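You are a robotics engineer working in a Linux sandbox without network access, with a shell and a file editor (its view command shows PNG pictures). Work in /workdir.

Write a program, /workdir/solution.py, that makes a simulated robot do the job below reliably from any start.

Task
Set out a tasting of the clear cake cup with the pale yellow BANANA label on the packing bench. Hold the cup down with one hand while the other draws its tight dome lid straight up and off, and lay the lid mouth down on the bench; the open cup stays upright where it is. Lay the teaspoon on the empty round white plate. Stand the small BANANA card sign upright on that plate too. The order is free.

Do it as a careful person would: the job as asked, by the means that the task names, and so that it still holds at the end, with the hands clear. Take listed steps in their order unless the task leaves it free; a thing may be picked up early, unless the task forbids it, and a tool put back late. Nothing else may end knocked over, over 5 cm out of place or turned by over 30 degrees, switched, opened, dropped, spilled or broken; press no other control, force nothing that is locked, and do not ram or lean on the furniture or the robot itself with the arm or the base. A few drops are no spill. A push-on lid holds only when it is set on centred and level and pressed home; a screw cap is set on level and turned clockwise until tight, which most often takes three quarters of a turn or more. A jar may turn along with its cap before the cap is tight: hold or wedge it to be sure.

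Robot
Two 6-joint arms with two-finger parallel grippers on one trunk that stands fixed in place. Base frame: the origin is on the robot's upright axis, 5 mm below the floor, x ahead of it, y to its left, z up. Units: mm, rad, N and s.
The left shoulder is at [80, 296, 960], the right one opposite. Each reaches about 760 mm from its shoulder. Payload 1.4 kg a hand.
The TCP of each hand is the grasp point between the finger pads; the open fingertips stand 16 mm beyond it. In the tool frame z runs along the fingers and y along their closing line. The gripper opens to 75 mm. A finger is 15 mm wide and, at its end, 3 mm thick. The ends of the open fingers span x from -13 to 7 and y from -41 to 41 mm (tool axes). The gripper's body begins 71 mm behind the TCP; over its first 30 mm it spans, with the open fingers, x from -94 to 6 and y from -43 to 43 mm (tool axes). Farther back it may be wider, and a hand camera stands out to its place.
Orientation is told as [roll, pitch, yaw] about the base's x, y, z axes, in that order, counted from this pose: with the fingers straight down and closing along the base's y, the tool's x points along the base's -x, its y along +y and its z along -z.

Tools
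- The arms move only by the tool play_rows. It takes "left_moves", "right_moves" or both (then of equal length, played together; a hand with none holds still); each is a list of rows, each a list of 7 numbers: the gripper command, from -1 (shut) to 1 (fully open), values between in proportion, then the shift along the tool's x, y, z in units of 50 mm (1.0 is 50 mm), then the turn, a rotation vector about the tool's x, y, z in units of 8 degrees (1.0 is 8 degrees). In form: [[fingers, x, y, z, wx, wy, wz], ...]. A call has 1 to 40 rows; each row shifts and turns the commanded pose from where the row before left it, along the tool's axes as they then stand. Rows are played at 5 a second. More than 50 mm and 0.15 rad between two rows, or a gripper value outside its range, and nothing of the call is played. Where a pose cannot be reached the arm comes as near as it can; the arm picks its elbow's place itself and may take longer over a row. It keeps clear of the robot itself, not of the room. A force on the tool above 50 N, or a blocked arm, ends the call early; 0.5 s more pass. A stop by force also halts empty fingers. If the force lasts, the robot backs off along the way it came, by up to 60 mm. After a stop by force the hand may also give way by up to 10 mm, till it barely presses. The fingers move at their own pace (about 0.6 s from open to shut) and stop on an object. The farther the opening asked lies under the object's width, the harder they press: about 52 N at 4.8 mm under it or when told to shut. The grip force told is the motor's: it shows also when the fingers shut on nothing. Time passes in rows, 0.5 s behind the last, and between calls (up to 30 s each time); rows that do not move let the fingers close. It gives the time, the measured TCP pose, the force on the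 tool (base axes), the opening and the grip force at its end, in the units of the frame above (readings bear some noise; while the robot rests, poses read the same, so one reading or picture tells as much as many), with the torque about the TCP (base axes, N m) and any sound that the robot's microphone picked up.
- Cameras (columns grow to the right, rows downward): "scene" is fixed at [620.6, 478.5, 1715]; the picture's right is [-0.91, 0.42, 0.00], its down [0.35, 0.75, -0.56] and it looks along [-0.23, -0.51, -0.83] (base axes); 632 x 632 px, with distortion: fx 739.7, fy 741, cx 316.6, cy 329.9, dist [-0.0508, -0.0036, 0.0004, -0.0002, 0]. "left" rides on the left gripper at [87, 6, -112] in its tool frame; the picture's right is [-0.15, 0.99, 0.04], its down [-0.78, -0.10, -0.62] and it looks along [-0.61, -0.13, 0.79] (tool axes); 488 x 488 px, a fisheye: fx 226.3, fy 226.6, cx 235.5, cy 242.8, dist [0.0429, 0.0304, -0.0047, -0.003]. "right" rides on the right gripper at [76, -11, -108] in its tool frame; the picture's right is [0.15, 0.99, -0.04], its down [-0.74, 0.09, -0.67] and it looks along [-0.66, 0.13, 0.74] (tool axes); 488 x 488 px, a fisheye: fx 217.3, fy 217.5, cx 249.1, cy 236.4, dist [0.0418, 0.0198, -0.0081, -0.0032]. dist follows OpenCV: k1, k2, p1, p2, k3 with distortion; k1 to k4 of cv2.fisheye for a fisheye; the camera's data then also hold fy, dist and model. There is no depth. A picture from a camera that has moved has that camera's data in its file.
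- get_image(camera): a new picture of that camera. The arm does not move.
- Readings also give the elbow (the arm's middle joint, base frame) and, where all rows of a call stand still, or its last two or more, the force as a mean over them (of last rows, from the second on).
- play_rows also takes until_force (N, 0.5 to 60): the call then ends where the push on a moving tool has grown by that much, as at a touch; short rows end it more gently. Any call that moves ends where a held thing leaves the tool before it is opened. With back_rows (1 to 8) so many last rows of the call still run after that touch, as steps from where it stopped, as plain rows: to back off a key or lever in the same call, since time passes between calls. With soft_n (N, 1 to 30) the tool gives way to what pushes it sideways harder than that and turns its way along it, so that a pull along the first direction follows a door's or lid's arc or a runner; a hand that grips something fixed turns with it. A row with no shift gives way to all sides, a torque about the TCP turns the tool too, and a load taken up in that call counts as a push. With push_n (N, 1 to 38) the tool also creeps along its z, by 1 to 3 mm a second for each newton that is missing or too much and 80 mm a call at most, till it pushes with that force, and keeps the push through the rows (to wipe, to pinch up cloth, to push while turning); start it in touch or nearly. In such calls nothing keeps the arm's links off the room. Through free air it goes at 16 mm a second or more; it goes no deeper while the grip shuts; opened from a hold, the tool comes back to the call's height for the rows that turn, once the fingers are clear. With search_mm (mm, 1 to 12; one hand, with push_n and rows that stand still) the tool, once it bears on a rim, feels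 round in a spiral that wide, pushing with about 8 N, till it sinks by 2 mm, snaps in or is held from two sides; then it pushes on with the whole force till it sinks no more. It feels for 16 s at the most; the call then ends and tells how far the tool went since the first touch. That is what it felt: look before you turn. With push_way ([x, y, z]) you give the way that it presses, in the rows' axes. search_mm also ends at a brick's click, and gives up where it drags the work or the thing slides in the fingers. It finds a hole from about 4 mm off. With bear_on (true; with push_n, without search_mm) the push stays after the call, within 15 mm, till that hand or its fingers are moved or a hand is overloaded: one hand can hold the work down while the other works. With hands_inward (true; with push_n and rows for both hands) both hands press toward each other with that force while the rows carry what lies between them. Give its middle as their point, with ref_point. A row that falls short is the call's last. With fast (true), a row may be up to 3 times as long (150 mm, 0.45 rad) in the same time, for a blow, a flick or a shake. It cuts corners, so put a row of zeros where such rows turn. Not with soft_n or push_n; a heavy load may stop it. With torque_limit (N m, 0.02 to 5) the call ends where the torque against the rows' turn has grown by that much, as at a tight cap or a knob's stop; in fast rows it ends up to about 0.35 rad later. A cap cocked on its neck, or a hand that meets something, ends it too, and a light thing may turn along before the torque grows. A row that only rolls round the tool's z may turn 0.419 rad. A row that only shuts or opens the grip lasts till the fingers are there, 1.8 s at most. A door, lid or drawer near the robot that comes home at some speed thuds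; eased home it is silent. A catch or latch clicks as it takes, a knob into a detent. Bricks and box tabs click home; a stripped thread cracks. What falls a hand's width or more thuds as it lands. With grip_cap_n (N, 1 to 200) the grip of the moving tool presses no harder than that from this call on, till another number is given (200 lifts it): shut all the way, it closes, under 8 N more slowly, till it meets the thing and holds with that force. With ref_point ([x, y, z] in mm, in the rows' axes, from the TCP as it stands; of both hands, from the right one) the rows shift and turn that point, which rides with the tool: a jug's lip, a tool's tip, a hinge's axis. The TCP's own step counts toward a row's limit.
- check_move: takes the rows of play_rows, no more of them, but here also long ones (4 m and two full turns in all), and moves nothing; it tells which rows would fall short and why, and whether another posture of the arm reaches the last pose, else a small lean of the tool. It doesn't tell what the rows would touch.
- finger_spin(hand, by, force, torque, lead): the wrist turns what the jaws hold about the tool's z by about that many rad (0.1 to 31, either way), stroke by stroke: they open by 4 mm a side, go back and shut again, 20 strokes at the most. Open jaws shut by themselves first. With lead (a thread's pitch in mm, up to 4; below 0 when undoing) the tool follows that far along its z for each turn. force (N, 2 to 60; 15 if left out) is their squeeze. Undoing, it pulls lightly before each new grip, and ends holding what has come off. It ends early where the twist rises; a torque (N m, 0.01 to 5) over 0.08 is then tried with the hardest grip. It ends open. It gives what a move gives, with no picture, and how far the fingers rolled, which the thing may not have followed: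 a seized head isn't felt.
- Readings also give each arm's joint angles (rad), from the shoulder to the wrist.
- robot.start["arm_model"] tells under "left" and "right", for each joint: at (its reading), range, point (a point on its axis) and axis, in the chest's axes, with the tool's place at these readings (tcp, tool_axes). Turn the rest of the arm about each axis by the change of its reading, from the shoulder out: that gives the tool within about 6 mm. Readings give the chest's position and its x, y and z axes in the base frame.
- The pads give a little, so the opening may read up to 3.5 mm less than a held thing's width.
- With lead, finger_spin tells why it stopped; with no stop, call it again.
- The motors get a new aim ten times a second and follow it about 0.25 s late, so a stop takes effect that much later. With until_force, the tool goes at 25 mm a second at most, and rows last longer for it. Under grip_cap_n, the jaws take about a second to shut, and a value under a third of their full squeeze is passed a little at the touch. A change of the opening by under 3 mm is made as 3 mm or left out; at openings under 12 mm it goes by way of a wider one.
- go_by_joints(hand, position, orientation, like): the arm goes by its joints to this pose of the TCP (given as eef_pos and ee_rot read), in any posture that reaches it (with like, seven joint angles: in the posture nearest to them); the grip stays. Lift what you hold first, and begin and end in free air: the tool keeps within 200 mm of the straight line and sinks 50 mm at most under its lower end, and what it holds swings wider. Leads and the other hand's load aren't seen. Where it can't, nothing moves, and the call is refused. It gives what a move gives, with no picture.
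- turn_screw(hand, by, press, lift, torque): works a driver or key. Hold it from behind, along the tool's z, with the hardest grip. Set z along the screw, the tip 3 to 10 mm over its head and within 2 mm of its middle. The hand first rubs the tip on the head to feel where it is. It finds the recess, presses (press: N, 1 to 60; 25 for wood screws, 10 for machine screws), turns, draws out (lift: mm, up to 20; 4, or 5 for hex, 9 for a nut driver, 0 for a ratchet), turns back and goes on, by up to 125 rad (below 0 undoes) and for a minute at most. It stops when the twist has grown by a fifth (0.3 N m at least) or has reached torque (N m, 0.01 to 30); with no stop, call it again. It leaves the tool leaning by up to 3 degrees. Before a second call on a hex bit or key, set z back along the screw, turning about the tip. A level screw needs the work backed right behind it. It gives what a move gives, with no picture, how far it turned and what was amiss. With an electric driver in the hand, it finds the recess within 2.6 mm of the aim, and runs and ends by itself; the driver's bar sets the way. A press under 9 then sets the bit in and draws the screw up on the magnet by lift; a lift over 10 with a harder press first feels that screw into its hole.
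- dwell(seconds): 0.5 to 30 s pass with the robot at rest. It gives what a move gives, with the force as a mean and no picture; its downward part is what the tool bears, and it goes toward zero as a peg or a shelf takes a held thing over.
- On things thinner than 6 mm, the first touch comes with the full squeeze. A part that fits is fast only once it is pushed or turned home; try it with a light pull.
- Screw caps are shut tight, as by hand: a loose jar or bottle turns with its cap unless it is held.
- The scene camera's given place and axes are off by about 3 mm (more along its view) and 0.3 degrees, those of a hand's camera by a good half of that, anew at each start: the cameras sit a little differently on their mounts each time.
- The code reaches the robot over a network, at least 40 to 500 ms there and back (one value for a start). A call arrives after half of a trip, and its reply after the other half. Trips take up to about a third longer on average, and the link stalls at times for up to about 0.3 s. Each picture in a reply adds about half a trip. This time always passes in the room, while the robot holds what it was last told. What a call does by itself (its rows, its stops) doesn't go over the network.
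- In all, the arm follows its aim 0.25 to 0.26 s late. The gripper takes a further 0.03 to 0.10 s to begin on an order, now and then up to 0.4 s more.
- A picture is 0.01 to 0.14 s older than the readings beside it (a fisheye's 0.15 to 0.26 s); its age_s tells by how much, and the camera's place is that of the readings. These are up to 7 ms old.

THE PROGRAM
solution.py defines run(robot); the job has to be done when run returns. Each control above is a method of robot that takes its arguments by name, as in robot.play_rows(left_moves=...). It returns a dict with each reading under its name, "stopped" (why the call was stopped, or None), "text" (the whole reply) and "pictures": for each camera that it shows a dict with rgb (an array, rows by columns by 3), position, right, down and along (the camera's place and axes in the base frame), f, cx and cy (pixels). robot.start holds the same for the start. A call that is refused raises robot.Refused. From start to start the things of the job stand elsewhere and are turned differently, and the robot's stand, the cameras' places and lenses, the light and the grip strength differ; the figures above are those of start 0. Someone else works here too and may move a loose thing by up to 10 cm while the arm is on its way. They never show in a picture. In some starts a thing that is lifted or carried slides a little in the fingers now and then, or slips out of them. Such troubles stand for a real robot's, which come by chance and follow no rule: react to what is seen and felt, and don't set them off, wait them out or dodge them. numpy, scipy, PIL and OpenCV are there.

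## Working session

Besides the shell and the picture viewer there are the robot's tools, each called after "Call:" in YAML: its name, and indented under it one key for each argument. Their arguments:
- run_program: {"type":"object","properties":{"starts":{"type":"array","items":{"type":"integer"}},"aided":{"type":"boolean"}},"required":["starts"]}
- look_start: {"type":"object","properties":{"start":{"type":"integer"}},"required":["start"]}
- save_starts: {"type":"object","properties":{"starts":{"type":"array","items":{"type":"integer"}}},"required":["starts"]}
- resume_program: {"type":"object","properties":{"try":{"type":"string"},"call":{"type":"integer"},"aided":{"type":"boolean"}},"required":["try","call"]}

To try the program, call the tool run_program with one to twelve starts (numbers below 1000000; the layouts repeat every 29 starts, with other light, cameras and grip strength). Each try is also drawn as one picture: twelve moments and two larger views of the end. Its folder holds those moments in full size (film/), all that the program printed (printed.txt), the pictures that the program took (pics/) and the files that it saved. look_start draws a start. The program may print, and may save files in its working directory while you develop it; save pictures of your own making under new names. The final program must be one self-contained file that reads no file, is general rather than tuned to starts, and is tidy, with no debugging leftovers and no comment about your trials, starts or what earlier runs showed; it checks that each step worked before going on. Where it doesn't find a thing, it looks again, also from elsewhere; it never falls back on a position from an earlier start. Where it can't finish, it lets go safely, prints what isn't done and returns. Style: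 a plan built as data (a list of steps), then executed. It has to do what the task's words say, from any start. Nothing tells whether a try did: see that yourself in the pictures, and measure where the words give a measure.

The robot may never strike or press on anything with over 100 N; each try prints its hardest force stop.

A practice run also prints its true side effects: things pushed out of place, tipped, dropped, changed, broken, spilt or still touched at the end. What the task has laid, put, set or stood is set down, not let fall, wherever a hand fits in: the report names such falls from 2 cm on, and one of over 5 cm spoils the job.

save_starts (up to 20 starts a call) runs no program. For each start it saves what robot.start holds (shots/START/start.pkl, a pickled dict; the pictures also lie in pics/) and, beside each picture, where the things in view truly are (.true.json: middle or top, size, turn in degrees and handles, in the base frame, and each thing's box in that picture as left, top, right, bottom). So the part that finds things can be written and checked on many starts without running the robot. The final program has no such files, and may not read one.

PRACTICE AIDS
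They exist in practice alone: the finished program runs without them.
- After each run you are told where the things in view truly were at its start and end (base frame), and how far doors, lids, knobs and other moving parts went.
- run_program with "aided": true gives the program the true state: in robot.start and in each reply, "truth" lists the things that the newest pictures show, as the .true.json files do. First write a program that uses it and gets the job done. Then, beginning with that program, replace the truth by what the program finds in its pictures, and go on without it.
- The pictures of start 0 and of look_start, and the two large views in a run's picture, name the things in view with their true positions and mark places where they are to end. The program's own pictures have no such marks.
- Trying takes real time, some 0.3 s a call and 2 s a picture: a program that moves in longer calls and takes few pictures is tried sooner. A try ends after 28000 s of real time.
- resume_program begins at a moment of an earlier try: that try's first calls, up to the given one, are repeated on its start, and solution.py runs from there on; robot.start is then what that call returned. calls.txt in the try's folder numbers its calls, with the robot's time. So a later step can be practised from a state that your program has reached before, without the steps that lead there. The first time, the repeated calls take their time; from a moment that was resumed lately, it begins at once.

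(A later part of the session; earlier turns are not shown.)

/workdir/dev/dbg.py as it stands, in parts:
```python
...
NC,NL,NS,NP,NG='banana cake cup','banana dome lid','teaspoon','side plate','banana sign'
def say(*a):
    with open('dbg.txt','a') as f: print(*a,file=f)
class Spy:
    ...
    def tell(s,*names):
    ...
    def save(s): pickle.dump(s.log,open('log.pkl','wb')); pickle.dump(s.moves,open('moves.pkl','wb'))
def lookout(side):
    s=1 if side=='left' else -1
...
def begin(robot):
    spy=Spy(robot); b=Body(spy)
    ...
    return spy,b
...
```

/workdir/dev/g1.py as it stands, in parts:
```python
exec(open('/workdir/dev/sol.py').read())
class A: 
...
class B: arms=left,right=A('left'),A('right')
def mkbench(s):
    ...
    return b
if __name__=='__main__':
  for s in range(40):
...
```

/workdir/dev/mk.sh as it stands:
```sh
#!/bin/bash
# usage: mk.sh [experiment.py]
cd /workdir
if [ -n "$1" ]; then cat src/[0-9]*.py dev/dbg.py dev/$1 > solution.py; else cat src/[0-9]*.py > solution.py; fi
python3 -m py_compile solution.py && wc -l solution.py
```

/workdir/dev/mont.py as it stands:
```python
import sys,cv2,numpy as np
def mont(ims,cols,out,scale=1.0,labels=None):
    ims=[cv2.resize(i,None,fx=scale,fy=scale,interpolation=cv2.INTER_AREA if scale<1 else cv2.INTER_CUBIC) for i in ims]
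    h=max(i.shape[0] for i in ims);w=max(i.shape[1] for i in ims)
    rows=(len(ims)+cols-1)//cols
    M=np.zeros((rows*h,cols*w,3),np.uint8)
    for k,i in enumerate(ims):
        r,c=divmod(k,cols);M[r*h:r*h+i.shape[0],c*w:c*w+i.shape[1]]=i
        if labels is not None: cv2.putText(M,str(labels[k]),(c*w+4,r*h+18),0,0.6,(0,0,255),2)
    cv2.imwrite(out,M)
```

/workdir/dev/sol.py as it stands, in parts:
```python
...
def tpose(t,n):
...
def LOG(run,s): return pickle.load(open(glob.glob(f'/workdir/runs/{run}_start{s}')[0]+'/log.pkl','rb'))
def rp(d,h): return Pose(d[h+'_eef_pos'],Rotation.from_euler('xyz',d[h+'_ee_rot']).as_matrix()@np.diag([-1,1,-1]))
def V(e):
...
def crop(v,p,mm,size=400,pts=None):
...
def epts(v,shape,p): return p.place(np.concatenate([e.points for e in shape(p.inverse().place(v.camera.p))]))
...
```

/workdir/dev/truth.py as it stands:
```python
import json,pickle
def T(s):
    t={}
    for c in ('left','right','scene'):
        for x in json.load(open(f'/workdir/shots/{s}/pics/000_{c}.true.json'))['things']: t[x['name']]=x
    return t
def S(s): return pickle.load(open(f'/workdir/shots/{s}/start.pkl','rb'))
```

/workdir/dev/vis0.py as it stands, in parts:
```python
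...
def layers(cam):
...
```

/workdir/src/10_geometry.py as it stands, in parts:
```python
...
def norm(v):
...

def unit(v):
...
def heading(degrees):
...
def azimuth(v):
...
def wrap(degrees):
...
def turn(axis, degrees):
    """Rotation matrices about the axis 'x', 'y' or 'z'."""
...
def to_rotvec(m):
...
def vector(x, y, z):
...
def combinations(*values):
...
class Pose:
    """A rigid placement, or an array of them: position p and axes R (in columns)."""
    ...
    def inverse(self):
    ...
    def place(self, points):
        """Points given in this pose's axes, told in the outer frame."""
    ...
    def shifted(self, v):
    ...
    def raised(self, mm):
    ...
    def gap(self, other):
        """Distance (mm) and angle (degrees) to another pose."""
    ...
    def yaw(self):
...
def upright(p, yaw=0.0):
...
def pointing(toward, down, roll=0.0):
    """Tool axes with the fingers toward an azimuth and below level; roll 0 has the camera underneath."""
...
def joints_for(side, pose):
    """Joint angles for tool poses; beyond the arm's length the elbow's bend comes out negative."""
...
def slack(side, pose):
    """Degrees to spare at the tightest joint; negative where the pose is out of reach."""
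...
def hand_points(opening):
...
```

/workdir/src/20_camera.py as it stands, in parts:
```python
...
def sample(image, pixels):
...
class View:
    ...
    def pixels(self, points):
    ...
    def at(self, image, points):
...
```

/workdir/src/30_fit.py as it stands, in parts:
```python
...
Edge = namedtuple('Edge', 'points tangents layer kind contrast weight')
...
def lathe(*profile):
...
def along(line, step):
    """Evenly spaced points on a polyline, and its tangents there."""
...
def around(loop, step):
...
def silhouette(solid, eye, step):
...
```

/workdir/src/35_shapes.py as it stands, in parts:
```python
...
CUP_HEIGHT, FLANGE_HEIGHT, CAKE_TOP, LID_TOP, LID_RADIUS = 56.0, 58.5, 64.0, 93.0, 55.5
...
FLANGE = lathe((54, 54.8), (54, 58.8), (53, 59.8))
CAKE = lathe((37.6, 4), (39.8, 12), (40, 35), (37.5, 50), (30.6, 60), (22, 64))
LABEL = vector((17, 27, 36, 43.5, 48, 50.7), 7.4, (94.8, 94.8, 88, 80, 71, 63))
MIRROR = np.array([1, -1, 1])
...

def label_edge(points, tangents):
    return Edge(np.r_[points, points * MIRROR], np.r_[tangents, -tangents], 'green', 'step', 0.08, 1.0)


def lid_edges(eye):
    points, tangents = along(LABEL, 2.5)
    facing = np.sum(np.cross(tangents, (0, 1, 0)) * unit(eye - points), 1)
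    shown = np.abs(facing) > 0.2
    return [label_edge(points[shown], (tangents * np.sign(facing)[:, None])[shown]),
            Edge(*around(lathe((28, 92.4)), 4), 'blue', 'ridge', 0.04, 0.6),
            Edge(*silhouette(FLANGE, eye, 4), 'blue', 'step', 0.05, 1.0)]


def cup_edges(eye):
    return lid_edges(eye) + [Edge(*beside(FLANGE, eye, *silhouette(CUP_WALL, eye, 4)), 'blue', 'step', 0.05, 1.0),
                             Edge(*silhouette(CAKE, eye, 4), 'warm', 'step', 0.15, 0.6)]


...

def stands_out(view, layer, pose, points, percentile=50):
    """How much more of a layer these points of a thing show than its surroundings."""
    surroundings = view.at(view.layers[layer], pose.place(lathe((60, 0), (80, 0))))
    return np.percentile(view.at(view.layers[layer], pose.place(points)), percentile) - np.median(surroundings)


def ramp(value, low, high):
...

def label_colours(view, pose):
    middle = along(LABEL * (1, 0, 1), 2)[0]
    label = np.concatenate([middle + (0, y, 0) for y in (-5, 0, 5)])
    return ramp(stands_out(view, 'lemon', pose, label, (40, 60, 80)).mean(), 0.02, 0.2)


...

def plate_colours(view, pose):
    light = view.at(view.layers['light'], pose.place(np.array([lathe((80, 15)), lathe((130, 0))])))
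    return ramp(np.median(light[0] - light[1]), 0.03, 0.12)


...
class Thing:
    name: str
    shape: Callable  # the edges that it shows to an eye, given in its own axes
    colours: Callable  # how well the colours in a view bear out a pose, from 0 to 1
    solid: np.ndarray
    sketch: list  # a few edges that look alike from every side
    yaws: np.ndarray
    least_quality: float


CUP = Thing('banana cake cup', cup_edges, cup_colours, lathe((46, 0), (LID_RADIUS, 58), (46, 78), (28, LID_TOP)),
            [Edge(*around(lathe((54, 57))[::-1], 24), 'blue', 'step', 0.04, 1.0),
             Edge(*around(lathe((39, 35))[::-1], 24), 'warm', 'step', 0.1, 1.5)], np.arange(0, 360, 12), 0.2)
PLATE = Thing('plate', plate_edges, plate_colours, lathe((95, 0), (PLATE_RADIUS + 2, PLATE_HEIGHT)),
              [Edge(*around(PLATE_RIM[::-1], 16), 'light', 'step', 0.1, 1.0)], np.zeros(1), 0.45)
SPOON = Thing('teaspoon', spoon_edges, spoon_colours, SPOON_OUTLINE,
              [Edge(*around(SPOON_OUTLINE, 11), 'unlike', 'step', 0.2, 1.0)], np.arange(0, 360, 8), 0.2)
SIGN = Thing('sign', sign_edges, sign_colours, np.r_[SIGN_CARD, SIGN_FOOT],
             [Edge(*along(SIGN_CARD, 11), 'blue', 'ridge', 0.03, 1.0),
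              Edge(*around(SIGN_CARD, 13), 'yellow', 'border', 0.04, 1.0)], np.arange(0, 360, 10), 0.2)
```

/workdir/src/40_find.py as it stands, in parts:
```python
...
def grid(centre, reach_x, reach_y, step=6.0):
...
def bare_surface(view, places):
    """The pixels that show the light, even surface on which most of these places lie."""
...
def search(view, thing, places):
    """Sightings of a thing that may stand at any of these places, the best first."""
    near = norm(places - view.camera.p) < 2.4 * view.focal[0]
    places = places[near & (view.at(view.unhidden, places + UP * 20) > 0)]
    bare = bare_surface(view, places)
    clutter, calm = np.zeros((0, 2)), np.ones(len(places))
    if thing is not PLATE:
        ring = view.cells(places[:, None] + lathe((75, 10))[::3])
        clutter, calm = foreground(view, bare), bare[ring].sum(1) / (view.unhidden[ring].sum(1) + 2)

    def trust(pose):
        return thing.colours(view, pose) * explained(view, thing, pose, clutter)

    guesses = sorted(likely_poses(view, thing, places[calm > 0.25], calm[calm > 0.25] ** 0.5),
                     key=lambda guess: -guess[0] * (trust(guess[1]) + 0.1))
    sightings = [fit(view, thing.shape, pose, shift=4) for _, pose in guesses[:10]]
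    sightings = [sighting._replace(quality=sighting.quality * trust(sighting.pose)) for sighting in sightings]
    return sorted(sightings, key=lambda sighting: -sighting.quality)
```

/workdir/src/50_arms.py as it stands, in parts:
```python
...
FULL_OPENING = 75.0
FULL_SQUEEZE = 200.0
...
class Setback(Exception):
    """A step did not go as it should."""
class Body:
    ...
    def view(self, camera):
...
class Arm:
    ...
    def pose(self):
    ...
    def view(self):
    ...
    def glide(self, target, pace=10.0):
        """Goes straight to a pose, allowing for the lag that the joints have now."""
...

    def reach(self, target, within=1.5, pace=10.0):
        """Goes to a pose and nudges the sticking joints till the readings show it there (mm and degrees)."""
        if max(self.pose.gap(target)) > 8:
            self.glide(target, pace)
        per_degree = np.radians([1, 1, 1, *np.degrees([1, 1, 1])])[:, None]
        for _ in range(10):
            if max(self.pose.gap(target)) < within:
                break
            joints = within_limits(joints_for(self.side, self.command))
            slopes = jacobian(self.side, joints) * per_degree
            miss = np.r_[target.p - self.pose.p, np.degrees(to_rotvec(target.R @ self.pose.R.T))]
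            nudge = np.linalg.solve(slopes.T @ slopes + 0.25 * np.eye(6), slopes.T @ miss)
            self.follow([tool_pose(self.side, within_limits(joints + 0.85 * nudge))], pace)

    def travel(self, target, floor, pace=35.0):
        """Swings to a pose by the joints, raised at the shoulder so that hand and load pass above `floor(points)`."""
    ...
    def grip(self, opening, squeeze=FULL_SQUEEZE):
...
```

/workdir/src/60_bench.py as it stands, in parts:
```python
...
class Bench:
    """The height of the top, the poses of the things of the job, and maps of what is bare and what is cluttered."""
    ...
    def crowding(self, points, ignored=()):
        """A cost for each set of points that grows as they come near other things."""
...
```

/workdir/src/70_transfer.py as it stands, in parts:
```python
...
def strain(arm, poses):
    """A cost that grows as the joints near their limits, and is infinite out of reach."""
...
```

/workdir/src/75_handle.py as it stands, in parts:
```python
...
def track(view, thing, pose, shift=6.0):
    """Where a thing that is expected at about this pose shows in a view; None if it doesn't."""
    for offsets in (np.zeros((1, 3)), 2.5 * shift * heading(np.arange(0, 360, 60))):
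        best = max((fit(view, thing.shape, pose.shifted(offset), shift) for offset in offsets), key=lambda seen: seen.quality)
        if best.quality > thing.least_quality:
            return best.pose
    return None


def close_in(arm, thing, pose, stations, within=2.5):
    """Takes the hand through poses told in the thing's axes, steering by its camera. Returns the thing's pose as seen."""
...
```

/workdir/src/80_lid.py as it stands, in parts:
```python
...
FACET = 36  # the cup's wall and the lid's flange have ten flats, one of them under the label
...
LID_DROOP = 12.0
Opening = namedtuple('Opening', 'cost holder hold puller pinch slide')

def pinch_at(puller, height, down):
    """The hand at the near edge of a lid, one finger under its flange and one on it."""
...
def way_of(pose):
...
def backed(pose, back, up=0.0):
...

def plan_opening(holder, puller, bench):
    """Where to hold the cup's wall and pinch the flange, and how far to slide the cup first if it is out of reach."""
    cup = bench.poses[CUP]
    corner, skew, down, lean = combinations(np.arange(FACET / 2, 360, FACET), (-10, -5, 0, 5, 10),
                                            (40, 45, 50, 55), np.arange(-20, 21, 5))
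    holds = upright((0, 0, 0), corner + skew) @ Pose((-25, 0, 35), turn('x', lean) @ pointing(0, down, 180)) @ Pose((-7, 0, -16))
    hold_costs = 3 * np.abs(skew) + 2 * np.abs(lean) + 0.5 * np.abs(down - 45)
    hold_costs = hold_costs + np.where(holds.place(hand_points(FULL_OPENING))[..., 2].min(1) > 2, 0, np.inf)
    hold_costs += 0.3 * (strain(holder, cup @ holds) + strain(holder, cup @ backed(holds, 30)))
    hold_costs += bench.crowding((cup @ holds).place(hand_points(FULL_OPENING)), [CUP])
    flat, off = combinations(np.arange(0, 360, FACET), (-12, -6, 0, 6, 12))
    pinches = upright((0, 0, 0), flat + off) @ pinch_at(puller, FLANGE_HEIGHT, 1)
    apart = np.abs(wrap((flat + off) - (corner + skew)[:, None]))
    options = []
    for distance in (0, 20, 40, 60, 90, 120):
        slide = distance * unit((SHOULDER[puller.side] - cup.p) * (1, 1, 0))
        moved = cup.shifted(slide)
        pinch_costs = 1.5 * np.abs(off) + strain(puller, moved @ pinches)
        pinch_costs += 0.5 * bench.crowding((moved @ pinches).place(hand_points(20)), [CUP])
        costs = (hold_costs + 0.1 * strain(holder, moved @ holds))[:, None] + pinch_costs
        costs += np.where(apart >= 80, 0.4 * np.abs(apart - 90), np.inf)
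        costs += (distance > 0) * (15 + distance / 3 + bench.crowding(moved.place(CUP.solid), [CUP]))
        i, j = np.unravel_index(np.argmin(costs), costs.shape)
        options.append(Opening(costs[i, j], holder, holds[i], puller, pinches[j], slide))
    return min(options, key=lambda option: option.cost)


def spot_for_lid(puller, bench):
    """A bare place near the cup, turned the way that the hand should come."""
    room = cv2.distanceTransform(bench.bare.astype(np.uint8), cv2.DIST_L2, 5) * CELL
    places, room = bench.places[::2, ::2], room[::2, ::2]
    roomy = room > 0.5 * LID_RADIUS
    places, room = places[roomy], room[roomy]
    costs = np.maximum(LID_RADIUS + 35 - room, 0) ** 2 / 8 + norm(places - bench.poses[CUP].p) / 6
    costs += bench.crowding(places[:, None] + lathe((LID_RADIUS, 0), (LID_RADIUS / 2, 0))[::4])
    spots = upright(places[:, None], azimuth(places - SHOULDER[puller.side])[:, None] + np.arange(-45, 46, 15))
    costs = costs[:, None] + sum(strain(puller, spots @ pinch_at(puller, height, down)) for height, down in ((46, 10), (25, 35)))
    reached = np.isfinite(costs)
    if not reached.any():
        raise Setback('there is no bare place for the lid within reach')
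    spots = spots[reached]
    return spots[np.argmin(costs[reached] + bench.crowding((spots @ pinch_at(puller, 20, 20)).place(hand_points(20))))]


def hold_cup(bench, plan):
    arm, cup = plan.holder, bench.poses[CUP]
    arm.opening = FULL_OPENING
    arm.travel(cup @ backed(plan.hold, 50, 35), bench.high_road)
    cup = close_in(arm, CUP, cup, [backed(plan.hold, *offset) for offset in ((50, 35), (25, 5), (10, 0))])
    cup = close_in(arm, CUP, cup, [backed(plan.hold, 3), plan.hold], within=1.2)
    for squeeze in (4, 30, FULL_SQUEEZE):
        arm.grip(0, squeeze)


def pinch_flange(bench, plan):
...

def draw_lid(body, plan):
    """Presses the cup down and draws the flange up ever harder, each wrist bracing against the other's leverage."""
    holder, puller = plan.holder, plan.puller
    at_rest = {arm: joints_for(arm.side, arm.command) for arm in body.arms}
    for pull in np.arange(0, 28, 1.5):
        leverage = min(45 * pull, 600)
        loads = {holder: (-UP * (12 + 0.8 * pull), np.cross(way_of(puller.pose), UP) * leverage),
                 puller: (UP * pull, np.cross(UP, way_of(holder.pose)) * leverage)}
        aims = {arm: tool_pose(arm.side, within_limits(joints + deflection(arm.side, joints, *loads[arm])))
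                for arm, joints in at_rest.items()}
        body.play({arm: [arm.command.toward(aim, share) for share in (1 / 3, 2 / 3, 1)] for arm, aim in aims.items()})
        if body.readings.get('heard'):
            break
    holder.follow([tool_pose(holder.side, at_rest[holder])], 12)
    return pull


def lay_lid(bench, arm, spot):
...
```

```bash
cd /workdir; python3 - <<'E'
p='src/35_shapes.py'; s=open(p).read()
s=s.replace("LABEL = vector((17, 27, 36, 43.5, 48, 50.7), 7.4,","LABEL = vector((17, 27, 36, 43.5, 48, 50.7), -1.3,")
a=s.index("def label_edge("); b=s.index("def cup_edges")
s=s[:a]+'''def lid_edges(eye):
    return [Edge(*around(lathe((28, 92.4)), 4), 'blue', 'ridge', 0.04, 0.6),
            Edge(*silhouette(FLANGE, eye, 4), 'blue', 'step', 0.05, 1.0)]


'''+s[b:]
a=s.index("def label_colours("); b=s.index("def plate_colours")
s=s[:a]+'''def label_scores(view, pose, turns):
    """For each further turn of the lid: how much the label's place looks like a light, lemon strip."""
    middle, tangents = along(LABEL, 1.5)
    poses = pose @ upright((0, 0, 0), turns)
    sight = unit(poses.inverse().place(view.camera.p)[:, None] - middle)
    facing = np.abs(np.sum(np.cross(tangents, (0, 1, 0)) * sight, -1)) + 0.1

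    def strips(layer, *offsets):
        values = [sample(view.layers[layer], view.pixels(poses.place(middle + (0, y, 0)))) for y in offsets]
        return np.array(values) - surroundings(view, layer, pose)

    margins = strips('green', -5.5, 5.5).min(0)
    contrast = np.clip(margins - strips('green', -9.5, 9.5).mean(0), -0.15, 0.15)
    lemon = np.maximum(strips('lemon', -5, -2, 2, 5), 0).mean(0)
    return np.average(np.maximum(margins, -0.15) + contrast + 2 * lemon, 1, facing)


def label_colours(view, pose):
    return ramp(label_scores(view, pose, np.arange(0, 360, 4)).max(), 0.05, 0.25)


def cup_colours(view, pose):
    return ramp(stands_out(view, 'warm', pose, lathe((15, 35), (30, 35)), 70), 0.1, 0.25) * label_colours(view, pose)


'''+s[b:]
s=s.replace('''def stands_out(view, layer, pose, points, percentile=50):
    """How much more of a layer these points of a thing show than its surroundings."""
    surroundings = view.at(view.layers[layer], pose.place(lathe((60, 0), (80, 0))))
    return np.percentile(view.at(view.layers[layer], pose.place(points)), percentile) - np.median(surroundings)
''','''def surroundings(view, layer, pose):
    return np.median(view.at(view.layers[layer], pose.place(lathe((60, 0), (80, 0)))))


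def stands_out(view, layer, pose, points, percentile=50):
    """How much more of a layer these points of a thing show than its surroundings."""
    return np.percentile(view.at(view.layers[layer], pose.place(points)), percentile) - surroundings(view, layer, pose)
''')
s=s.replace('''    least_quality: float
''','''    least_quality: float
    labelled: bool = False

    def fit(self, view, pose, shift):
        """A round thing's turn is told by its label, which shows well only from above."""
        seen = fit(view, self.shape, pose, shift, spin=6 if len(self.yaws) > 1 else 0.1)
        if self.labelled and seen.pose.inverse().place(view.camera.p)[2] > 1.5 * LID_TOP:
            turns = np.arange(360)
            return seen._replace(pose=seen.pose @ upright((0, 0, 0), turns[np.argmax(label_scores(view, seen.pose, turns))]))
        return seen

''')
s=s.replace("np.arange(0, 360, 12), 0.2)","np.zeros(1), 0.2, labelled=True)")
open(p,'w').write(s)
p='src/75_handle.py'; s=open(p).read()
s=s.replace("fit(view, thing.shape, pose.shifted(offset), shift)","thing.fit(view, pose.shifted(offset), shift)")
open(p,'w').write(s)
p='src/40_find.py'; s=open(p).read()
s=s.replace("fit(view, thing.shape, pose, shift=4)","thing.fit(view, pose, 4)")
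open(p,'w').write(s)
p='src/50_arms.py'; s=open(p).read()
s=s.replace("def reach(self, target, within=1.5, pace=10.0):","def reach(self, target, within=1.5, pace=10.0, nudges=8):").replace("for _ in range(10):\n            if max","for _ in range(nudges):\n            if max")
open(p,'w').write(s)

p='src/80_lid.py'; s=open(p).read()
a=s.index("def plan_opening"); b=s.index("def spot_for_lid")
s=s[:a]+'''def pinch_options(bench, arm, cups):
    """Ways to pinch the flange, in the cup's axes, and what each costs with the cup at each of these poses."""
    flat, off = combinations(np.arange(0, 360, FACET), (-12, -6, 0, 6, 12))
    pinches = upright((0, 0, 0), flat + off) @ pinch_at(arm, FLANGE_HEIGHT, 1)
    poses = cups[:, None] @ pinches
    return pinches, np.abs(off) + strain(arm, poses) + 0.5 * bench.crowding(poses.place(hand_points(20)), [CUP])


def hold_options(bench, arm, cups):
    """Ways to grip the wall across one corner, which hold only if they meet it squarely, and their costs."""
    corner, down, lean = combinations(np.arange(FACET / 2, 360, FACET), (42, 46, 50, 55), (-10, -5, 0, 5, 10))
    holds = upright((0, 0, 0), corner) @ Pose((-25.5, 0, 35), turn('x', lean) @ pointing(0, down, 180)) @ Pose((-7, 0, -16))
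    spare = np.min([slack(arm.side, cups[:, None] @ upright((0, 0, 0), error) @ holds) for error in (-5, 5)], 0)
    costs = 3 * np.maximum(10 - spare, 0) + 1.5 * np.abs(lean) + 0.5 * np.abs(down - 46)
    costs += np.where(holds.place(hand_points(FULL_OPENING))[..., 2].min(1) > 2, 0, np.inf)
    return holds, costs + 0.5 * bench.crowding((cups[:, None] @ holds).place(hand_points(FULL_OPENING)), [CUP])


def plan_opening(holder, puller, bench):
    """How to hold and pinch the cup, and the pose near its own at which both hands can do so with ease."""
    cup, options = bench.poses[CUP], []
    slides = [np.zeros(3)] + [mm * heading(way) for mm in (20, 40, 60, 90, 130) for way in (150, 180, 210, 240, 270)]
    turns = np.arange(-18, 19, 3)
    for slide in slides:
        sliding = slide.any() * (12 + norm(slide) / 2 + bench.crowding(cup.shifted(slide).place(CUP.solid), [CUP]))
        if options and sliding > min(option.cost for option in options):
            continue
        cups = upright(cup.p + slide, cup.yaw + turns)
        holds, hold_costs = hold_options(bench, holder, cups)
        pinches, pinch_costs = pinch_options(bench, puller, cups)
        apart = wrap(azimuth(way_of(pinches)) - azimuth(way_of(holds))[:, None])
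        costs = hold_costs[:, :, None] + pinch_costs[:, None] + np.abs(turns)[:, None, None] / 2
        costs += sliding + np.where(apart >= 80, 0.4 * np.abs(apart - 90), np.inf)
        k, i, j = np.unravel_index(np.argmin(costs), costs.shape)
        options.append(Opening(costs[k, i, j], cups[k], holder, holds[i], puller, pinches[j]))
    return min(options, key=lambda option: option.cost)


'''+s[b:]
s=s.replace("'cost holder hold puller pinch slide'","'cost cup holder hold puller pinch'")
a=s.index("def hold_cup"); b=s.index("def draw_lid")
s=s[:a]+'''def pinch_flange(bench, arm, pinch):
    """Returns the cup's pose as this hand sees it."""
    cup = bench.poses[CUP]
    arm.opening = 22
    arm.travel(cup @ backed(pinch, 45, 35), bench.high_road)
    cup = close_in(arm, CUP, cup, [backed(pinch, 45, 35), backed(pinch, 22, 3), backed(pinch, 10)])
    arm.reach(cup @ pinch, within=1.2, nudges=5)
    arm.view()
    for squeeze in (5, FULL_SQUEEZE):
        arm.grip(0, squeeze)
    return cup


def shift_cup(bench, arm, target):
    """Slides and turns the cup, which this hand grips, over the top."""
    cup = bench.poses[CUP]
    if max(cup.gap(target)) > 2:
        arm.glide(target @ cup.inverse() @ arm.pose, pace=4)
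    bench.poses[CUP] = target


def hold_wall(bench, arm, hold):
    cup = bench.poses[CUP]
    arm.opening = FULL_OPENING
    arm.travel(cup @ backed(hold, 50, 35), bench.high_road)
    cup = close_in(arm, CUP, cup, [backed(hold, 50, 35), backed(hold, 25, 5)])
    for _ in range(3):
        cup = close_in(arm, CUP, cup, [backed(hold, 12), backed(hold, 5)], within=1.5)
        arm.reach(cup @ hold, within=1.2, nudges=3)
        arm.view()
        for squeeze in (4, 30, FULL_SQUEEZE):
            arm.grip(0, squeeze)
            say('  w', arm.width)
        if arm.width > 62:
            return
        arm.grip(FULL_OPENING)
    raise Setback('the fingers find no hold on the cup')


'''+s[b:]
s=s.replace("""        if body.readings.get('heard'):""","""        if body.readings.get('heard') or holder.width < 55 or puller.width < 3:""")
open(p,'w').write(s)
E
cat > dev/g7.py <<'E'
__name__='x'; exec(open('/workdir/dev/g1.py').read().replace('exec(open','__name__="__main__"; exec(open',1).replace("if __name__=='__main__'","if 0"))
for s in range(29):
    b=mkbench(s); t0=time.time(); P=plan_opening(B.left,B.right,b); c=b.poses[CUP]
    print('%2d %3.0f'%(s,P.cost),(P.cup.p-c.p).round()[:2],'%3.0f'%wrap(P.cup.yaw-c.yaw),'th %.0f'%wrap(azimuth(way_of(P.pinch))-azimuth(way_of(P.hold))),joints_for('left',P.cup@P.hold).round(),joints_for('right',P.cup@P.pinch).round(),'%.0f %.0f'%(slack('right',c@P.pinch),slack('left',upright(c.p,P.cup.yaw)@P.hold)),'%.1fs'%(time.time()-t0))
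E
python3 dev/g7.py
```

```text
 0   4 [0. 0.]  -9 th 90 [ 15.  31.  77.  53. -44. -97.] [ 65.  58.  63. -44. -45. -89.] 28 20 0.1s
 1   6 [0. 0.]  12 th 90 [ 22.  40.  63.  60. -44. -96.] [ 63.  74.  30. -27. -37. -89.] -30 21 0.1s
 2   6 [0. 0.]  12 th 90 [ 15.  46.  55.  65. -44. -90.] [ 63.  70.  42. -35. -48. -89.] -18 22 0.1s
 3  10 [0. 0.] -18 th 90 [ 26.  34.  71.  55. -44. -98.] [ 64.  75.  27. -25. -32. -89.] 27 19 0.1s
 4   3 [0. 0.]   6 th 90 [ 20.  38.  63.  67. -44. -86.] [ 67.  69.  39. -30. -50. -89.] 11 20 0.1s
 5   6 [0. 0.] -12 th 90 [ 11.  44.  56.  61. -44. -97.] [ 61.  62.  55. -40. -45. -89.] 28 20 0.1s
 6   0 [0. 0.]   0 th 90 [  14.   49.   46.   64.  -44. -100.] [ 59.  70.  39. -31. -38. -89.] 28 17 0.1s
 7   2 [0. 0.]   0 th 90 [  4.  33.  72.  54. -44. -99.] [ 64.  50.  79. -51. -53. -89.] 28 18 0.1s
 8  13 [0. 0.]   0 th 90 [ 12.  36.  68.  57. -44. -97.] [ 63.  58.  62. -43. -46. -89.] 28 20 0.1s
 9  50 [-52. -30.]  -9 th 90 [ 20.  45.  56.  60. -44. -98.] [ 61.  78.  23. -24. -35. -89.] -28 1 0.7s
10   4 [0. 0.]   0 th 90 [  4.  40.  63.  59. -44. -96.] [ 62.  54.  72. -49. -53. -89.] 28 21 0.1s
11  18 [0. 0.]   9 th 90 [ 11.  45.  54.  66. -44. -91.] [ 63.  64.  52. -38. -51. -89.] 23 21 0.1s
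12   3 [0. 0.]   6 th 90 [ 14.  45.  54.  66. -44. -92.] [ 63.  68.  44. -34. -47. -89.] 21 21 0.1s
13   3 [0. 0.]   6 th 90 [ 19.  45.  56.  64. -44. -93.] [ 63.  76.  30. -28. -42. -89.] -11 23 0.1s
14  63 [-35. -20.]  12 th 126 [ 24.  49.  47.  64. -44. -99.] [ 47.  74.  31. -28.  19. -90.] -26 7 0.9s
15   0 [0. 0.]   0 th 90 [ 18.  41.  59.  62. -44. -97.] [ 62.  70.  38. -30. -39. -89.] 28 20 0.1s
16  59 [-20.   0.]  -9 th 126 [  20.   55.   39.   63.  -47. -103.] [ 44.  75.  28. -26.  21. -90.] -19 13 0.6s
17   6 [0. 0.] -12 th 90 [ 15.  26.  85.  49. -44. -99.] [ 67.  56.  69. -47. -45. -89.] 28 18 0.1s
18   0 [0. 0.]   0 th 90 [ 19.  44.  54.  64. -44. -96.] [ 62.  74.  31. -27. -39. -89.] 23 21 0.1s
19  17 [0. 0.]  15 th 85 [ 11.  52.  41.  63. -43. -97.] [ 57.  70.  40. -32. -41. -89.] -30 20 0.1s
20  12 [0. 0.]   6 th 96 [ 24.  42.  60.  59. -44. -96.] [ 61.  77.  27. -26. -26. -90.] -10 21 0.1s
21   0 [0. 0.]   0 th 90 [  5.  43.  57.  66. -44. -91.] [ 64.  56.  67. -45. -58. -88.] 28 21 0.1s
22   2 [0. 0.]  -3 th 90 [  3.  38.  65.  57. -44. -98.] [ 62.  51.  77. -50. -53. -89.] 28 19 0.1s
23   3 [0. 0.]  -6 th 90 [  23.   28.   83.   48.  -44. -100.] [ 66.  64.  52. -39. -36. -89.] 28 17 0.1s
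24  20 [0. 0.]   0 th 90 [  11.   53.   42.   62.  -43. -103.] [ 56.  68.  45. -36. -36. -89.] 28 14 0.1s
25  48 [0. 0.]  -9 th 90 [  12.   56.   35.   59.  -41. -114.] [ 51.  76.  27. -26. -21. -90.] 27 3 0.9s
26   2 [0. 0.]   3 th 90 [ 18.  41.  61.  64. -44. -91.] [ 64.  70.  40. -32. -45. -89.] 24 23 0.1s
27   4 [0. 0.]   9 th 90 [  4.  42.  58.  65. -44. -91.] [ 64.  55.  70. -46. -59. -88.] 17 22 0.1s
28   9 [0. 0.]  -6 th 90 [  2.  55.  42.  64. -48. -98.] [ 57.  57.  70. -49. -50. -89.] 28 19 0.1s
```

```bash
cd /workdir; python3 - <<'E'
p='src/80_lid.py'; s=open(p).read()
s=s.replace("""        apart = wrap(""","""        pinch_costs += np.minimum(0.5 * strain(puller, cup @ pinches), 25)
        apart = wrap(""").replace("0.4 * np.abs(apart - 90)","np.abs(apart - 90)")
s=s.replace("def hold_wall(",'''def withdraw(bench, arm, opening):
    """Lets go of the cup, backs away level and returns to the lookout."""
    arm.grip(opening)
    arm.glide(backed(arm.pose, 22, 2), pace=6)
    arm.glide(backed(arm.pose, 20, 35))
    arm.travel(lookout(arm.side), bench.high_road)


def fetch_cup(body, bench, target):
    """Has the arm that finds it easier take the cup by the flange and slide it to a pose."""
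    cup = bench.poses[CUP]
    ends = Pose(np.array([cup.p, target.p]), np.array([cup.R, target.R]))
    options = [(arm, *pinch_options(bench, arm, ends)) for arm in body.arms]
    arm, pinches, costs = min(options, key=lambda option: option[2].sum(0).min())
    if np.isinf(costs.sum(0).min()):
        raise Setback('the cup is out of reach')
    pinch_flange(bench, arm, pinches[np.argmin(costs.sum(0))])
    shift_cup(bench, arm, target)
    withdraw(bench, arm, 24)


def hold_wall(''')
open(p,'w').write(s)
E
cat > dev/g5.py <<'E'
def run(robot):
    spy,b=begin(robot); b.left.view(); b.right.view()
    try: work(spy,b)
    except Setback as e: say('SETBACK',e)
    spy.save()
def work(spy,b):
    v=b.view('scene')
    bench=Bench(); bench.level=spy.pose(NP).p[2]
    bench.poses={CUP:spy.pose(NC),PLATE:upright(spy.pose(NP).p),SPOON:spy.pose(NS),SIGN:spy.pose(NG)}
    bench.bare=v.at(bare_surface(v,grid(np.array([530,-50,bench.level]),230,570))*v.unhidden,bench.places)
    plan=plan_opening(b.left,b.right,bench); L,R=b.arms; cup=bench.poses[CUP]
    say('cost %.0f'%plan.cost,'to',plan.cup.p,plan.cup.yaw+90,spy.tell(NC))
    if slack('right',cup@plan.pinch)<5:
        spy.tag='fetch'; fetch_cup(b,bench,plan.cup); L.view(); say('fetched',spy.tell(NC)); bench.poses[CUP]=spy.pose(NC)
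    spy.tag='pinch'; seen=pinch_flange(bench,R,plan.pinch); R.view(); say('pinch',R.width,spy.tell(NC))
    shift_cup(bench,R,plan.cup); R.view(); say('shifted',R.width,spy.tell(NC))
    spot=spot_for_lid(R,bench); say('spot',spot.p,spot.yaw)
    spy.tag='hold'; hold_wall(bench,L,plan.hold); L.view(); say('hold',L.width,spy.tell(NC)); at=R.pose
    spy.tag='pull'; P=draw_lid(b,plan); R.view(); say('pull',P,R.pose.p-at.p,L.width,R.width,spy.tell(NC,NL))
    R.reach(at.raised(45),4)
    spy.tag='lay'; lay_lid(bench,R,spot.raised(seen.p[2]-bench.level))
    for e in spy.log[-6:]: t=e['truth'][NL]; say('   ',t['centre'],t['tilt'],t['foot_top_z'][0]-bench.level,'%.0f'%(e['read']['right_eef_pos'][2]-bench.level))
    shift_cup(bench,L,upright(cup.p,plan.cup.yaw))
    spy.tag='end'; L.view(); withdraw(bench,L,75)
    for a in b.arms: a.travel(lookout(a.side),bench.high_road)
    b.view('scene'); L.view(); R.view(); say(spy.tell(NC,NL))
E
dev/mk.sh g5.py; cat > dev/d.sh <<'E'
cd /workdir; r=$(ls runs | tail -1 | cut -c1-3); for d in $(ls -d runs/${1:-$r}_* | sort -V); do echo "== $d"; cut -c1-${2:-190} $d/dbg.txt; done
E
chmod +x dev/d.sh
```

```text
1176 solution.py
```

Call:
run_program:
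  starts: [2,14,3]
  aided: true

```text
start 2: the program ran to its end; ended at 148 s after 122 calls; force stops 0; side effects: cup banana was pushed out of place; the hand isn't clear of cup banana; cup banana was moved or tipped; picture: runs/015_start2/film.png
truly, at the start (base frame, mm): banana cake cup middle [551.0, 234.0, 919.0], turned -87.0 degrees; teaspoon middle [553.0, 118.0, 898.0], turned 5.0 degrees; side plate middle [495.0, -54.0, 901.0], turned 11.0 degrees; banana sign middle [556.0, -291.0, 916.0], turned 32.0 degrees; small banana cake middle [551.0, 234.0, 925.0], turned -59.0 degrees; banana dome lid middle [551.0, 234.0, 966.0], turned -87.0 degrees; right bench cupboard door middle [405.0, -398.0, 501.0], turned to 0.0 degrees (shut 0.0, open 108.0); spare silk sunflower middle [725.0, -303.0, 942.0], turned 89.0 degrees; bud pot middle [722.0, -303.0, 917.0], turned 90.0 degrees; left bench cupboard door middle [410.0, 169.0, 501.0], turned to 0.0 degrees (shut 0.0, open 108.0); cream jug middle [683.0, -131.0, 941.0], turned 129.0 degrees; glass of glaze middle [661.0, 70.0, 934.0], turned 116.0 degrees
truly, at the end (base frame, mm): banana cake cup middle [567.0, 143.0, 919.0], turned -72.0 degrees; teaspoon middle [561.0, 95.0, 898.0], turned 1.0 degrees; side plate middle [495.0, -54.0, 901.0], turned 11.0 degrees; banana sign middle [556.0, -291.0, 916.0], turned 32.0 degrees; small banana cake middle [567.0, 144.0, 925.0], turned -44.0 degrees; banana dome lid middle [567.0, 143.0, 966.0], turned -73.0 degrees; glass of glaze middle [661.0, 70.0, 934.0], turned 116.0 degrees; microwave timer dial middle [780.0, 58.0, 988.0], turned to 0.0 degrees (shut 0.0, open 300.0); microwave door middle [810.0, 287.0, 1032.0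], turned to 0.0 degrees (shut 0.0, open 100.0); microwave power dial middle [780.0, 58.0, 1086.0], turned to 180.0 degrees (shut 0.0, open 180.0); cream jug middle [683.0, -131.0, 941.0], turned 129.0 degrees; microwave turntable middle [975.0, 277.0, 940.0], turned to 0.0 degrees (shut 0.0, open 90.0)
truly, parts that move: right bench cupboard door turns from 0 (shut) to 108 (open) degrees: 0 at the start, 0 to 0 on the way, 0 at the end; left bench cupboard door turns from 0 (shut) to 108 (open) degrees: 0 at the start, 0 to 0 on the way, 0 at the end; microwave door turns from 0 (shut) to 100 (open) degrees: 0 at the start, 0 to 0 on the way, 0 at the end; microwave timer dial turns from 0 (shut) to 300 (open) degrees: 0 at the start, 0 to 0 on the way, 0 at the end; microwave power dial turns from 0 (shut) to 180 (open) degrees: 180 at the start, 180 to 180 on the way, 180 at the end; microwave turntable turns from 0 (shut) to 90 (open) degrees: 0 at the start, 0 to 0 on the way, 0 at the end

start 14: the program ran to its end; ended at 71 s after 48 calls; force stops 0; side effects: the hand isn't clear of spoon; picture: runs/015_start14/film.png
truly, at the start (base frame, mm): banana cake cup middle [626.0, 349.0, 931.0], turned -108.0 degrees; teaspoon middle [573.0, 223.0, 910.0], turned -176.0 degrees; side plate middle [591.0, 19.0, 913.0], turned 95.0 degrees; banana sign middle [554.0, -268.0, 928.0], turned -118.0 degrees; right bench cupboard door middle [492.0, -317.0, 513.0], turned to 0.0 degrees (shut 0.0, open 108.0); spare silk sunflower middle [812.0, -222.0, 954.0], turned 89.0 degrees; bud pot middle [809.0, -222.0, 929.0], turned 90.0 degrees; small banana cake middle [626.0, 349.0, 937.0], turned -80.0 degrees; carrot cake cup middle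 [774.0, -501.0, 931.0], turned -39.0 degrees; banana dome lid middle [626.0, 349.0, 978.0], turned -108.0 degrees; small carrot cake middle [774.0, -501.0, 937.0], turned -112.0 degrees; carrot dome lid middle [774.0, -501.0, 978.0], turned -39.0 degrees
truly, at the end (base frame, mm): banana cake cup middle [613.0, 351.0, 931.0], turned -97.0 degrees; teaspoon middle [573.0, 223.0, 910.0], turned -176.0 degrees; side plate middle [591.0, 19.0, 913.0], turned 95.0 degrees; banana sign middle [554.0, -268.0, 928.0], turned -118.0 degrees; banana dome lid middle [613.0, 351.0, 978.0], turned -97.0 degrees; small banana cake middle [613.0, 352.0, 937.0], turned -71.0 degrees; glass of glaze middle [777.0, 141.0, 945.0], turned 128.0 degrees; microwave timer dial middle [868.0, 139.0, 1000.0], turned to 0.0 degrees (shut 0.0, open 300.0); microwave door middle [897.0, 368.0, 1044.0], turned to 0.0 degrees (shut 0.0, open 100.0); microwave power dial middle [868.0, 139.0, 1097.0], turned to 180.0 degrees (shut 0.0, open 180.0); cream jug middle [827.0, -6.0, 953.0], turned -154.0 degrees; left bench cupboard door middle [497.0, 250.0, 513.0], turned to 0.0 degrees (shut 0.0, open 108.0)
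truly, parts that move: right bench cupboard door turns from 0 (shut) to 108 (open) degrees: 0 at the start, 0 to 0 on the way, 0 at the end; microwave door turns from 0 (shut) to 100 (open) degrees: 0 at the start, 0 to 0 on the way, 0 at the end; microwave timer dial turns from 0 (shut) to 300 (open) degrees: 0 at the start, 0 to 0 on the way, 0 at the end; microwave power dial turns from 0 (shut) to 180 (open) degrees: 180 at the start, 180 to 180 on the way, 180 at the end; left bench cupboard door turns from 0 (shut) to 108 (open) degrees: 0 at the start, 0 to 0 on the way, 0 at the end

start 3: the program ran to its end; ended at 73 s after 50 calls; force stops 0; side effects: cup banana/cap is still touched; picture: runs/015_start3/film.png
truly, at the start (base frame, mm): banana cake cup middle [537.0, 323.0, 937.0], turned -76.0 degrees; teaspoon middle [521.0, 182.0, 916.0], turned -145.0 degrees; side plate middle [511.0, -54.0, 919.0], turned 92.0 degrees; banana sign middle [503.0, -332.0, 933.0], turned 92.0 degrees; small banana cake middle [537.0, 323.0, 943.0], turned -48.0 degrees; banana dome lid middle [537.0, 323.0, 983.0], turned -76.0 degrees; left bench cupboard door middle [414.0, 216.0, 519.0], turned to 0.0 degrees (shut 0.0, open 108.0); right bench cupboard door middle [455.0, -349.0, 519.0], turned to 0.0 degrees (shut 0.0, open 108.0); glass of glaze middle [670.0, 105.0, 951.0], turned 122.0 degrees
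truly, at the end (base frame, mm): banana cake cup middle [552.0, 311.0, 942.0], turned -98.0 degrees; teaspoon middle [521.0, 182.0, 916.0], turned -145.0 degrees; side plate middle [511.0, -54.0, 919.0], turned 92.0 degrees; banana sign middle [503.0, -332.0, 933.0], turned 92.0 degrees; small banana cake middle [554.0, 312.0, 948.0], turned -70.0 degrees; banana dome lid middle [557.0, 314.0, 988.0], turned -98.0 degrees; glass of glaze middle [670.0, 105.0, 951.0], turned 122.0 degrees; microwave door middle [804.0, 366.0, 1050.0], turned to 0.0 degrees (shut 0.0, open 100.0); microwave timer dial middle [792.0, 135.0, 1006.0], turned to 0.0 degrees (shut 0.0, open 300.0); cream jug middle [742.0, -78.0, 959.0], turned 148.0 degrees; microwave turntable middle [969.0, 370.0, 957.0], turned to 0.0 degrees (shut 0.0, open 90.0)
truly, parts that move: left bench cupboard door turns from 0 (shut) to 108 (open) degrees: 0 at the start, 0 to 0 on the way, 0 at the end; right bench cupboard door turns from 0 (shut) to 108 (open) degrees: 0 at the start, 0 to 0 on the way, 0 at the end; microwave door turns from 0 (shut) to 100 (open) degrees: 0 at the start, 0 to 0 on the way, 0 at the end; microwave timer dial turns from 0 (shut) to 300 (open) degrees: 0 at the start, 0 to 0 on the way, 0 at the end; microwave power dial turns from 0 (shut) to 180 (open) degrees: 180 at the start, 180 to 180 on the way, 180 at the end; microwave turntable turns from 0 (shut) to 90 (open) degrees: 0 at the start, 0 to 0 on the way, 0 at the end
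```

```bash
/workdir/dev/d.sh
```

```text
== runs/015_start2
cost 9 to [551.  234.  891.5] 255.00000000000003 cup [551.0, 234.0, 919.0] y-87.0 t0
pinch 0.0 cup [553.0, 236.0, 919.0] y-86.0 t0
shifted 0.0 cup [553.0, 236.0, 919.0] y-86.0 t0
spot [ 596. -438.  891.] 0.5620398578521133
  w 0.0
  w 0.0
  w 0.0
  w 0.0
  w 0.0
  w 0.0
  w 0.0
  w 0.0
  w 0.0
SETBACK the fingers find no hold on the cup
== runs/015_start3
cost 10 to [537.  323.  909.5] 266.0 cup [537.0, 323.0, 937.0] y-76.0 t0
pinch 6.2 cup [539.0, 326.0, 939.0] y-76.0 t3
shifted 5.9 cup [542.0, 328.0, 940.0] y-93.0 t4
spot [ 596. -246.  909.] 5.7529246994411825
  w 73.1
  w 55.7
   ! 50 stopped in row 1 (left hand): the held thing left the tool; the commanded pose is now the measured one [('stopped in row 1 (left hand)', 'the held thing left the tool; the commanded 
SETBACK a move was stopped: stopped in row 1 (left hand): the held thing left the tool; the commanded pose is now the measured one
== runs/015_start14
cost 92 to [574.  319.  903.5] 264.0 cup [626.0, 349.0, 931.0] y-108.0 t0
fetched cup [583.0, 325.0, 931.0] y-96.0 t0
pinch 0.0 cup [613.0, 351.0, 931.0] y-97.0 t0
shifted 0.0 cup [613.0, 351.0, 931.0] y-97.0 t0
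spot [ 656. -174.  903.] 11.937098829162673
SETBACK the banana cake cup is not where it was
```

```bash
cd /workdir; cat > dev/trk.py <<'E'
exec(open('/workdir/dev/sol.py').read())
run,starts,tag=sys.argv[1:4]; sl=eval('np.s_['+(sys.argv[4] if len(sys.argv)>4 else ':')+']'); size=int(sys.argv[5]) if len(sys.argv)>5 else 380
TH={t.name:(t,n) for t,n in ((CUP,NC),(PLATE,NP),(SPOON,NS),(SIGN,NG))}
ims=[];lab=[]
for s in starts.split(','):
    th,N=CUP,NC; p=None
    for e in [e for e in LOG(run,s) if tag in e['tag']][sl]:
        v=V(e); mark='-'
        for name,prior,res in e.get('tracks',[])[-1:]:
            th,N=TH[name]; p=Pose(*(res or prior)); mark='' if res else 'LOST'
        T=tpose(e['truth'],N); p=p or T; f=th.fit(v,p,4)
        if mark=='-': p=f.pose
        if e['cam']!='scene':
            rel=p.inverse()@rp(e['read'],e['cam']); a=azimuth(rel.R[:,2]); rel=upright((0,0,0),-a)@rel
            print(s,e['n'],mark,'q%.2f'%f.quality,'d',p.p-T.p,np.degrees(to_rotvec(p.R@T.R.T)),'| az %.0f'%a,'tip',rel.place((7 if 'hold' in tag else -3,0,16)),'dn %.0f'%(-np.degrees(np.arcsin(rel.R[2,2]))),'T',T.p[:2],T.yaw.round(),e['truth'][N]['tilt'])
        ims.append(crop(v,p.place(th.solid.mean(0)),105,size,epts(v,th.shape,p)[::2])); lab.append(f"{s} {e['n']} {mark}")
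mont(ims,int(sys.argv[6]) if len(sys.argv)>6 else 5,'/workdir/dev/z.png',1,lab)
E
python3 dev/trk.py 015 2,3,14 pinch
```

```text
2 11  q0.29 d [-1.9 -2.5  8.2] [-0.9 -1.5  0.4] | az -144 tip [-89.4  -1.   83.9] dn 2 T [551. 234.] -177.0 0
2 14  q0.28 d [-0.6 -4.   8.3] [-0.2 -1.2 -0.2] | az -144 tip [-69.1   3.4  62.4] dn 2 T [551. 234.] -177.0 0
2 16  q0.29 d [-0.3 -3.   8.2] [ 0.2 -1.5 -0.2] | az -144 tip [-59.4  -0.4  61.1] dn 1 T [551. 234.] -177.0 0
2 23 - q0.27 d [-1.4 -0.8  8.9] [ 1.3 -1.6  0.2] | az -144 tip [-48.1  -2.   56.6] dn 2 T [551. 234.] -177.0 0
2 26 - q0.31 d [-1.5 -1.7  8.6] [ 0.7 -1.2 -1.1] | az -144 tip [-50.2  -2.   59.2] dn 1 T [553. 236.] -176.0 0
2 28 - q0.31 d [-5.3 -0.6  7.6] [ 0.1 -0.3 -0.3] | az -163 tip [-46.6  -5.1  59.3] dn -0 T [553. 236.] -176.0 0
3 10  q0.43 d [-3.3 -5.2  5. ] [ 2.2  2.2 -0.4] | az -144 tip [-87.2   6.2  86.6] dn 1 T [537. 323.] -166.0 0
3 12  q0.36 d [-1.9 -4.3  4.9] [ 3.   2.1 -0.6] | az -144 tip [-70.9   2.7  60.8] dn 2 T [537. 323.] -166.0 0
3 14  q0.40 d [-0.4  0.2  1.1] [-0.7  2.4 -0.3] | az -144 tip [-65.3  -3.6  60.9] dn -2 T [537. 323.] -166.0 0
3 21 - q0.37 d [-3.1 -0.1  2.9] [0.8 2.  0.2] | az -145 tip [-46.4  -1.4  60.6] dn 2 T [538. 325.] -166.0 0
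3 24 - q0.38 d [-5.7 -3.7  9. ] [1.8 3.1 0.2] | az -145 tip [-43.5   1.1  59.8] dn 1 T [539. 326.] -166.0 3
3 26 - q0.44 d [-12.5  -2.9  10.3] [ 2.4  6.  17.7] | az -162 tip [-45.2   0.7  59.3] dn -3 T [542. 328.] 177.0 4
14 29  q0.39 d [-2.  -6.4  3.2] [-1.   0.1 -0.2] | az -138 tip [-90.    3.1  88.5] dn 0 T [583. 325.] 174.0 0
14 32  q0.34 d [-0.3 -5.3  3.6] [ 0.1 -0.4 -0.4] | az -138 tip [-70.4   1.9  62.3] dn 2 T [583. 325.] 174.0 0
14 34  q0.32 d [ 0.3 -4.   3.1] [-0.2 -0.2 -0.2] | az -138 tip [-59.6   0.6  58.5] dn 1 T [583. 325.] 174.0 0
14 40 - q0.36 d [ 0.7 -0.9  1.6] [-2.6  0.5  0.1] | az -139 tip [-51.1  -4.6  57.6] dn -1 T [583. 325.] 174.0 0
14 43 - q0.18 d [-37.4 -22.8   2.2] [-3.9  1.4  3. ] | az -141 tip [-48.8 -13.6  56.5] dn -3 T [613. 351.] 173.0 0
14 45 - q0.13 d [-34.  -18.9   1. ] [-3.9 -2.7  3.1] | az -140 tip [-60.4 -16.7  35.8] dn 3 T [613. 351.] 173.0 0
```

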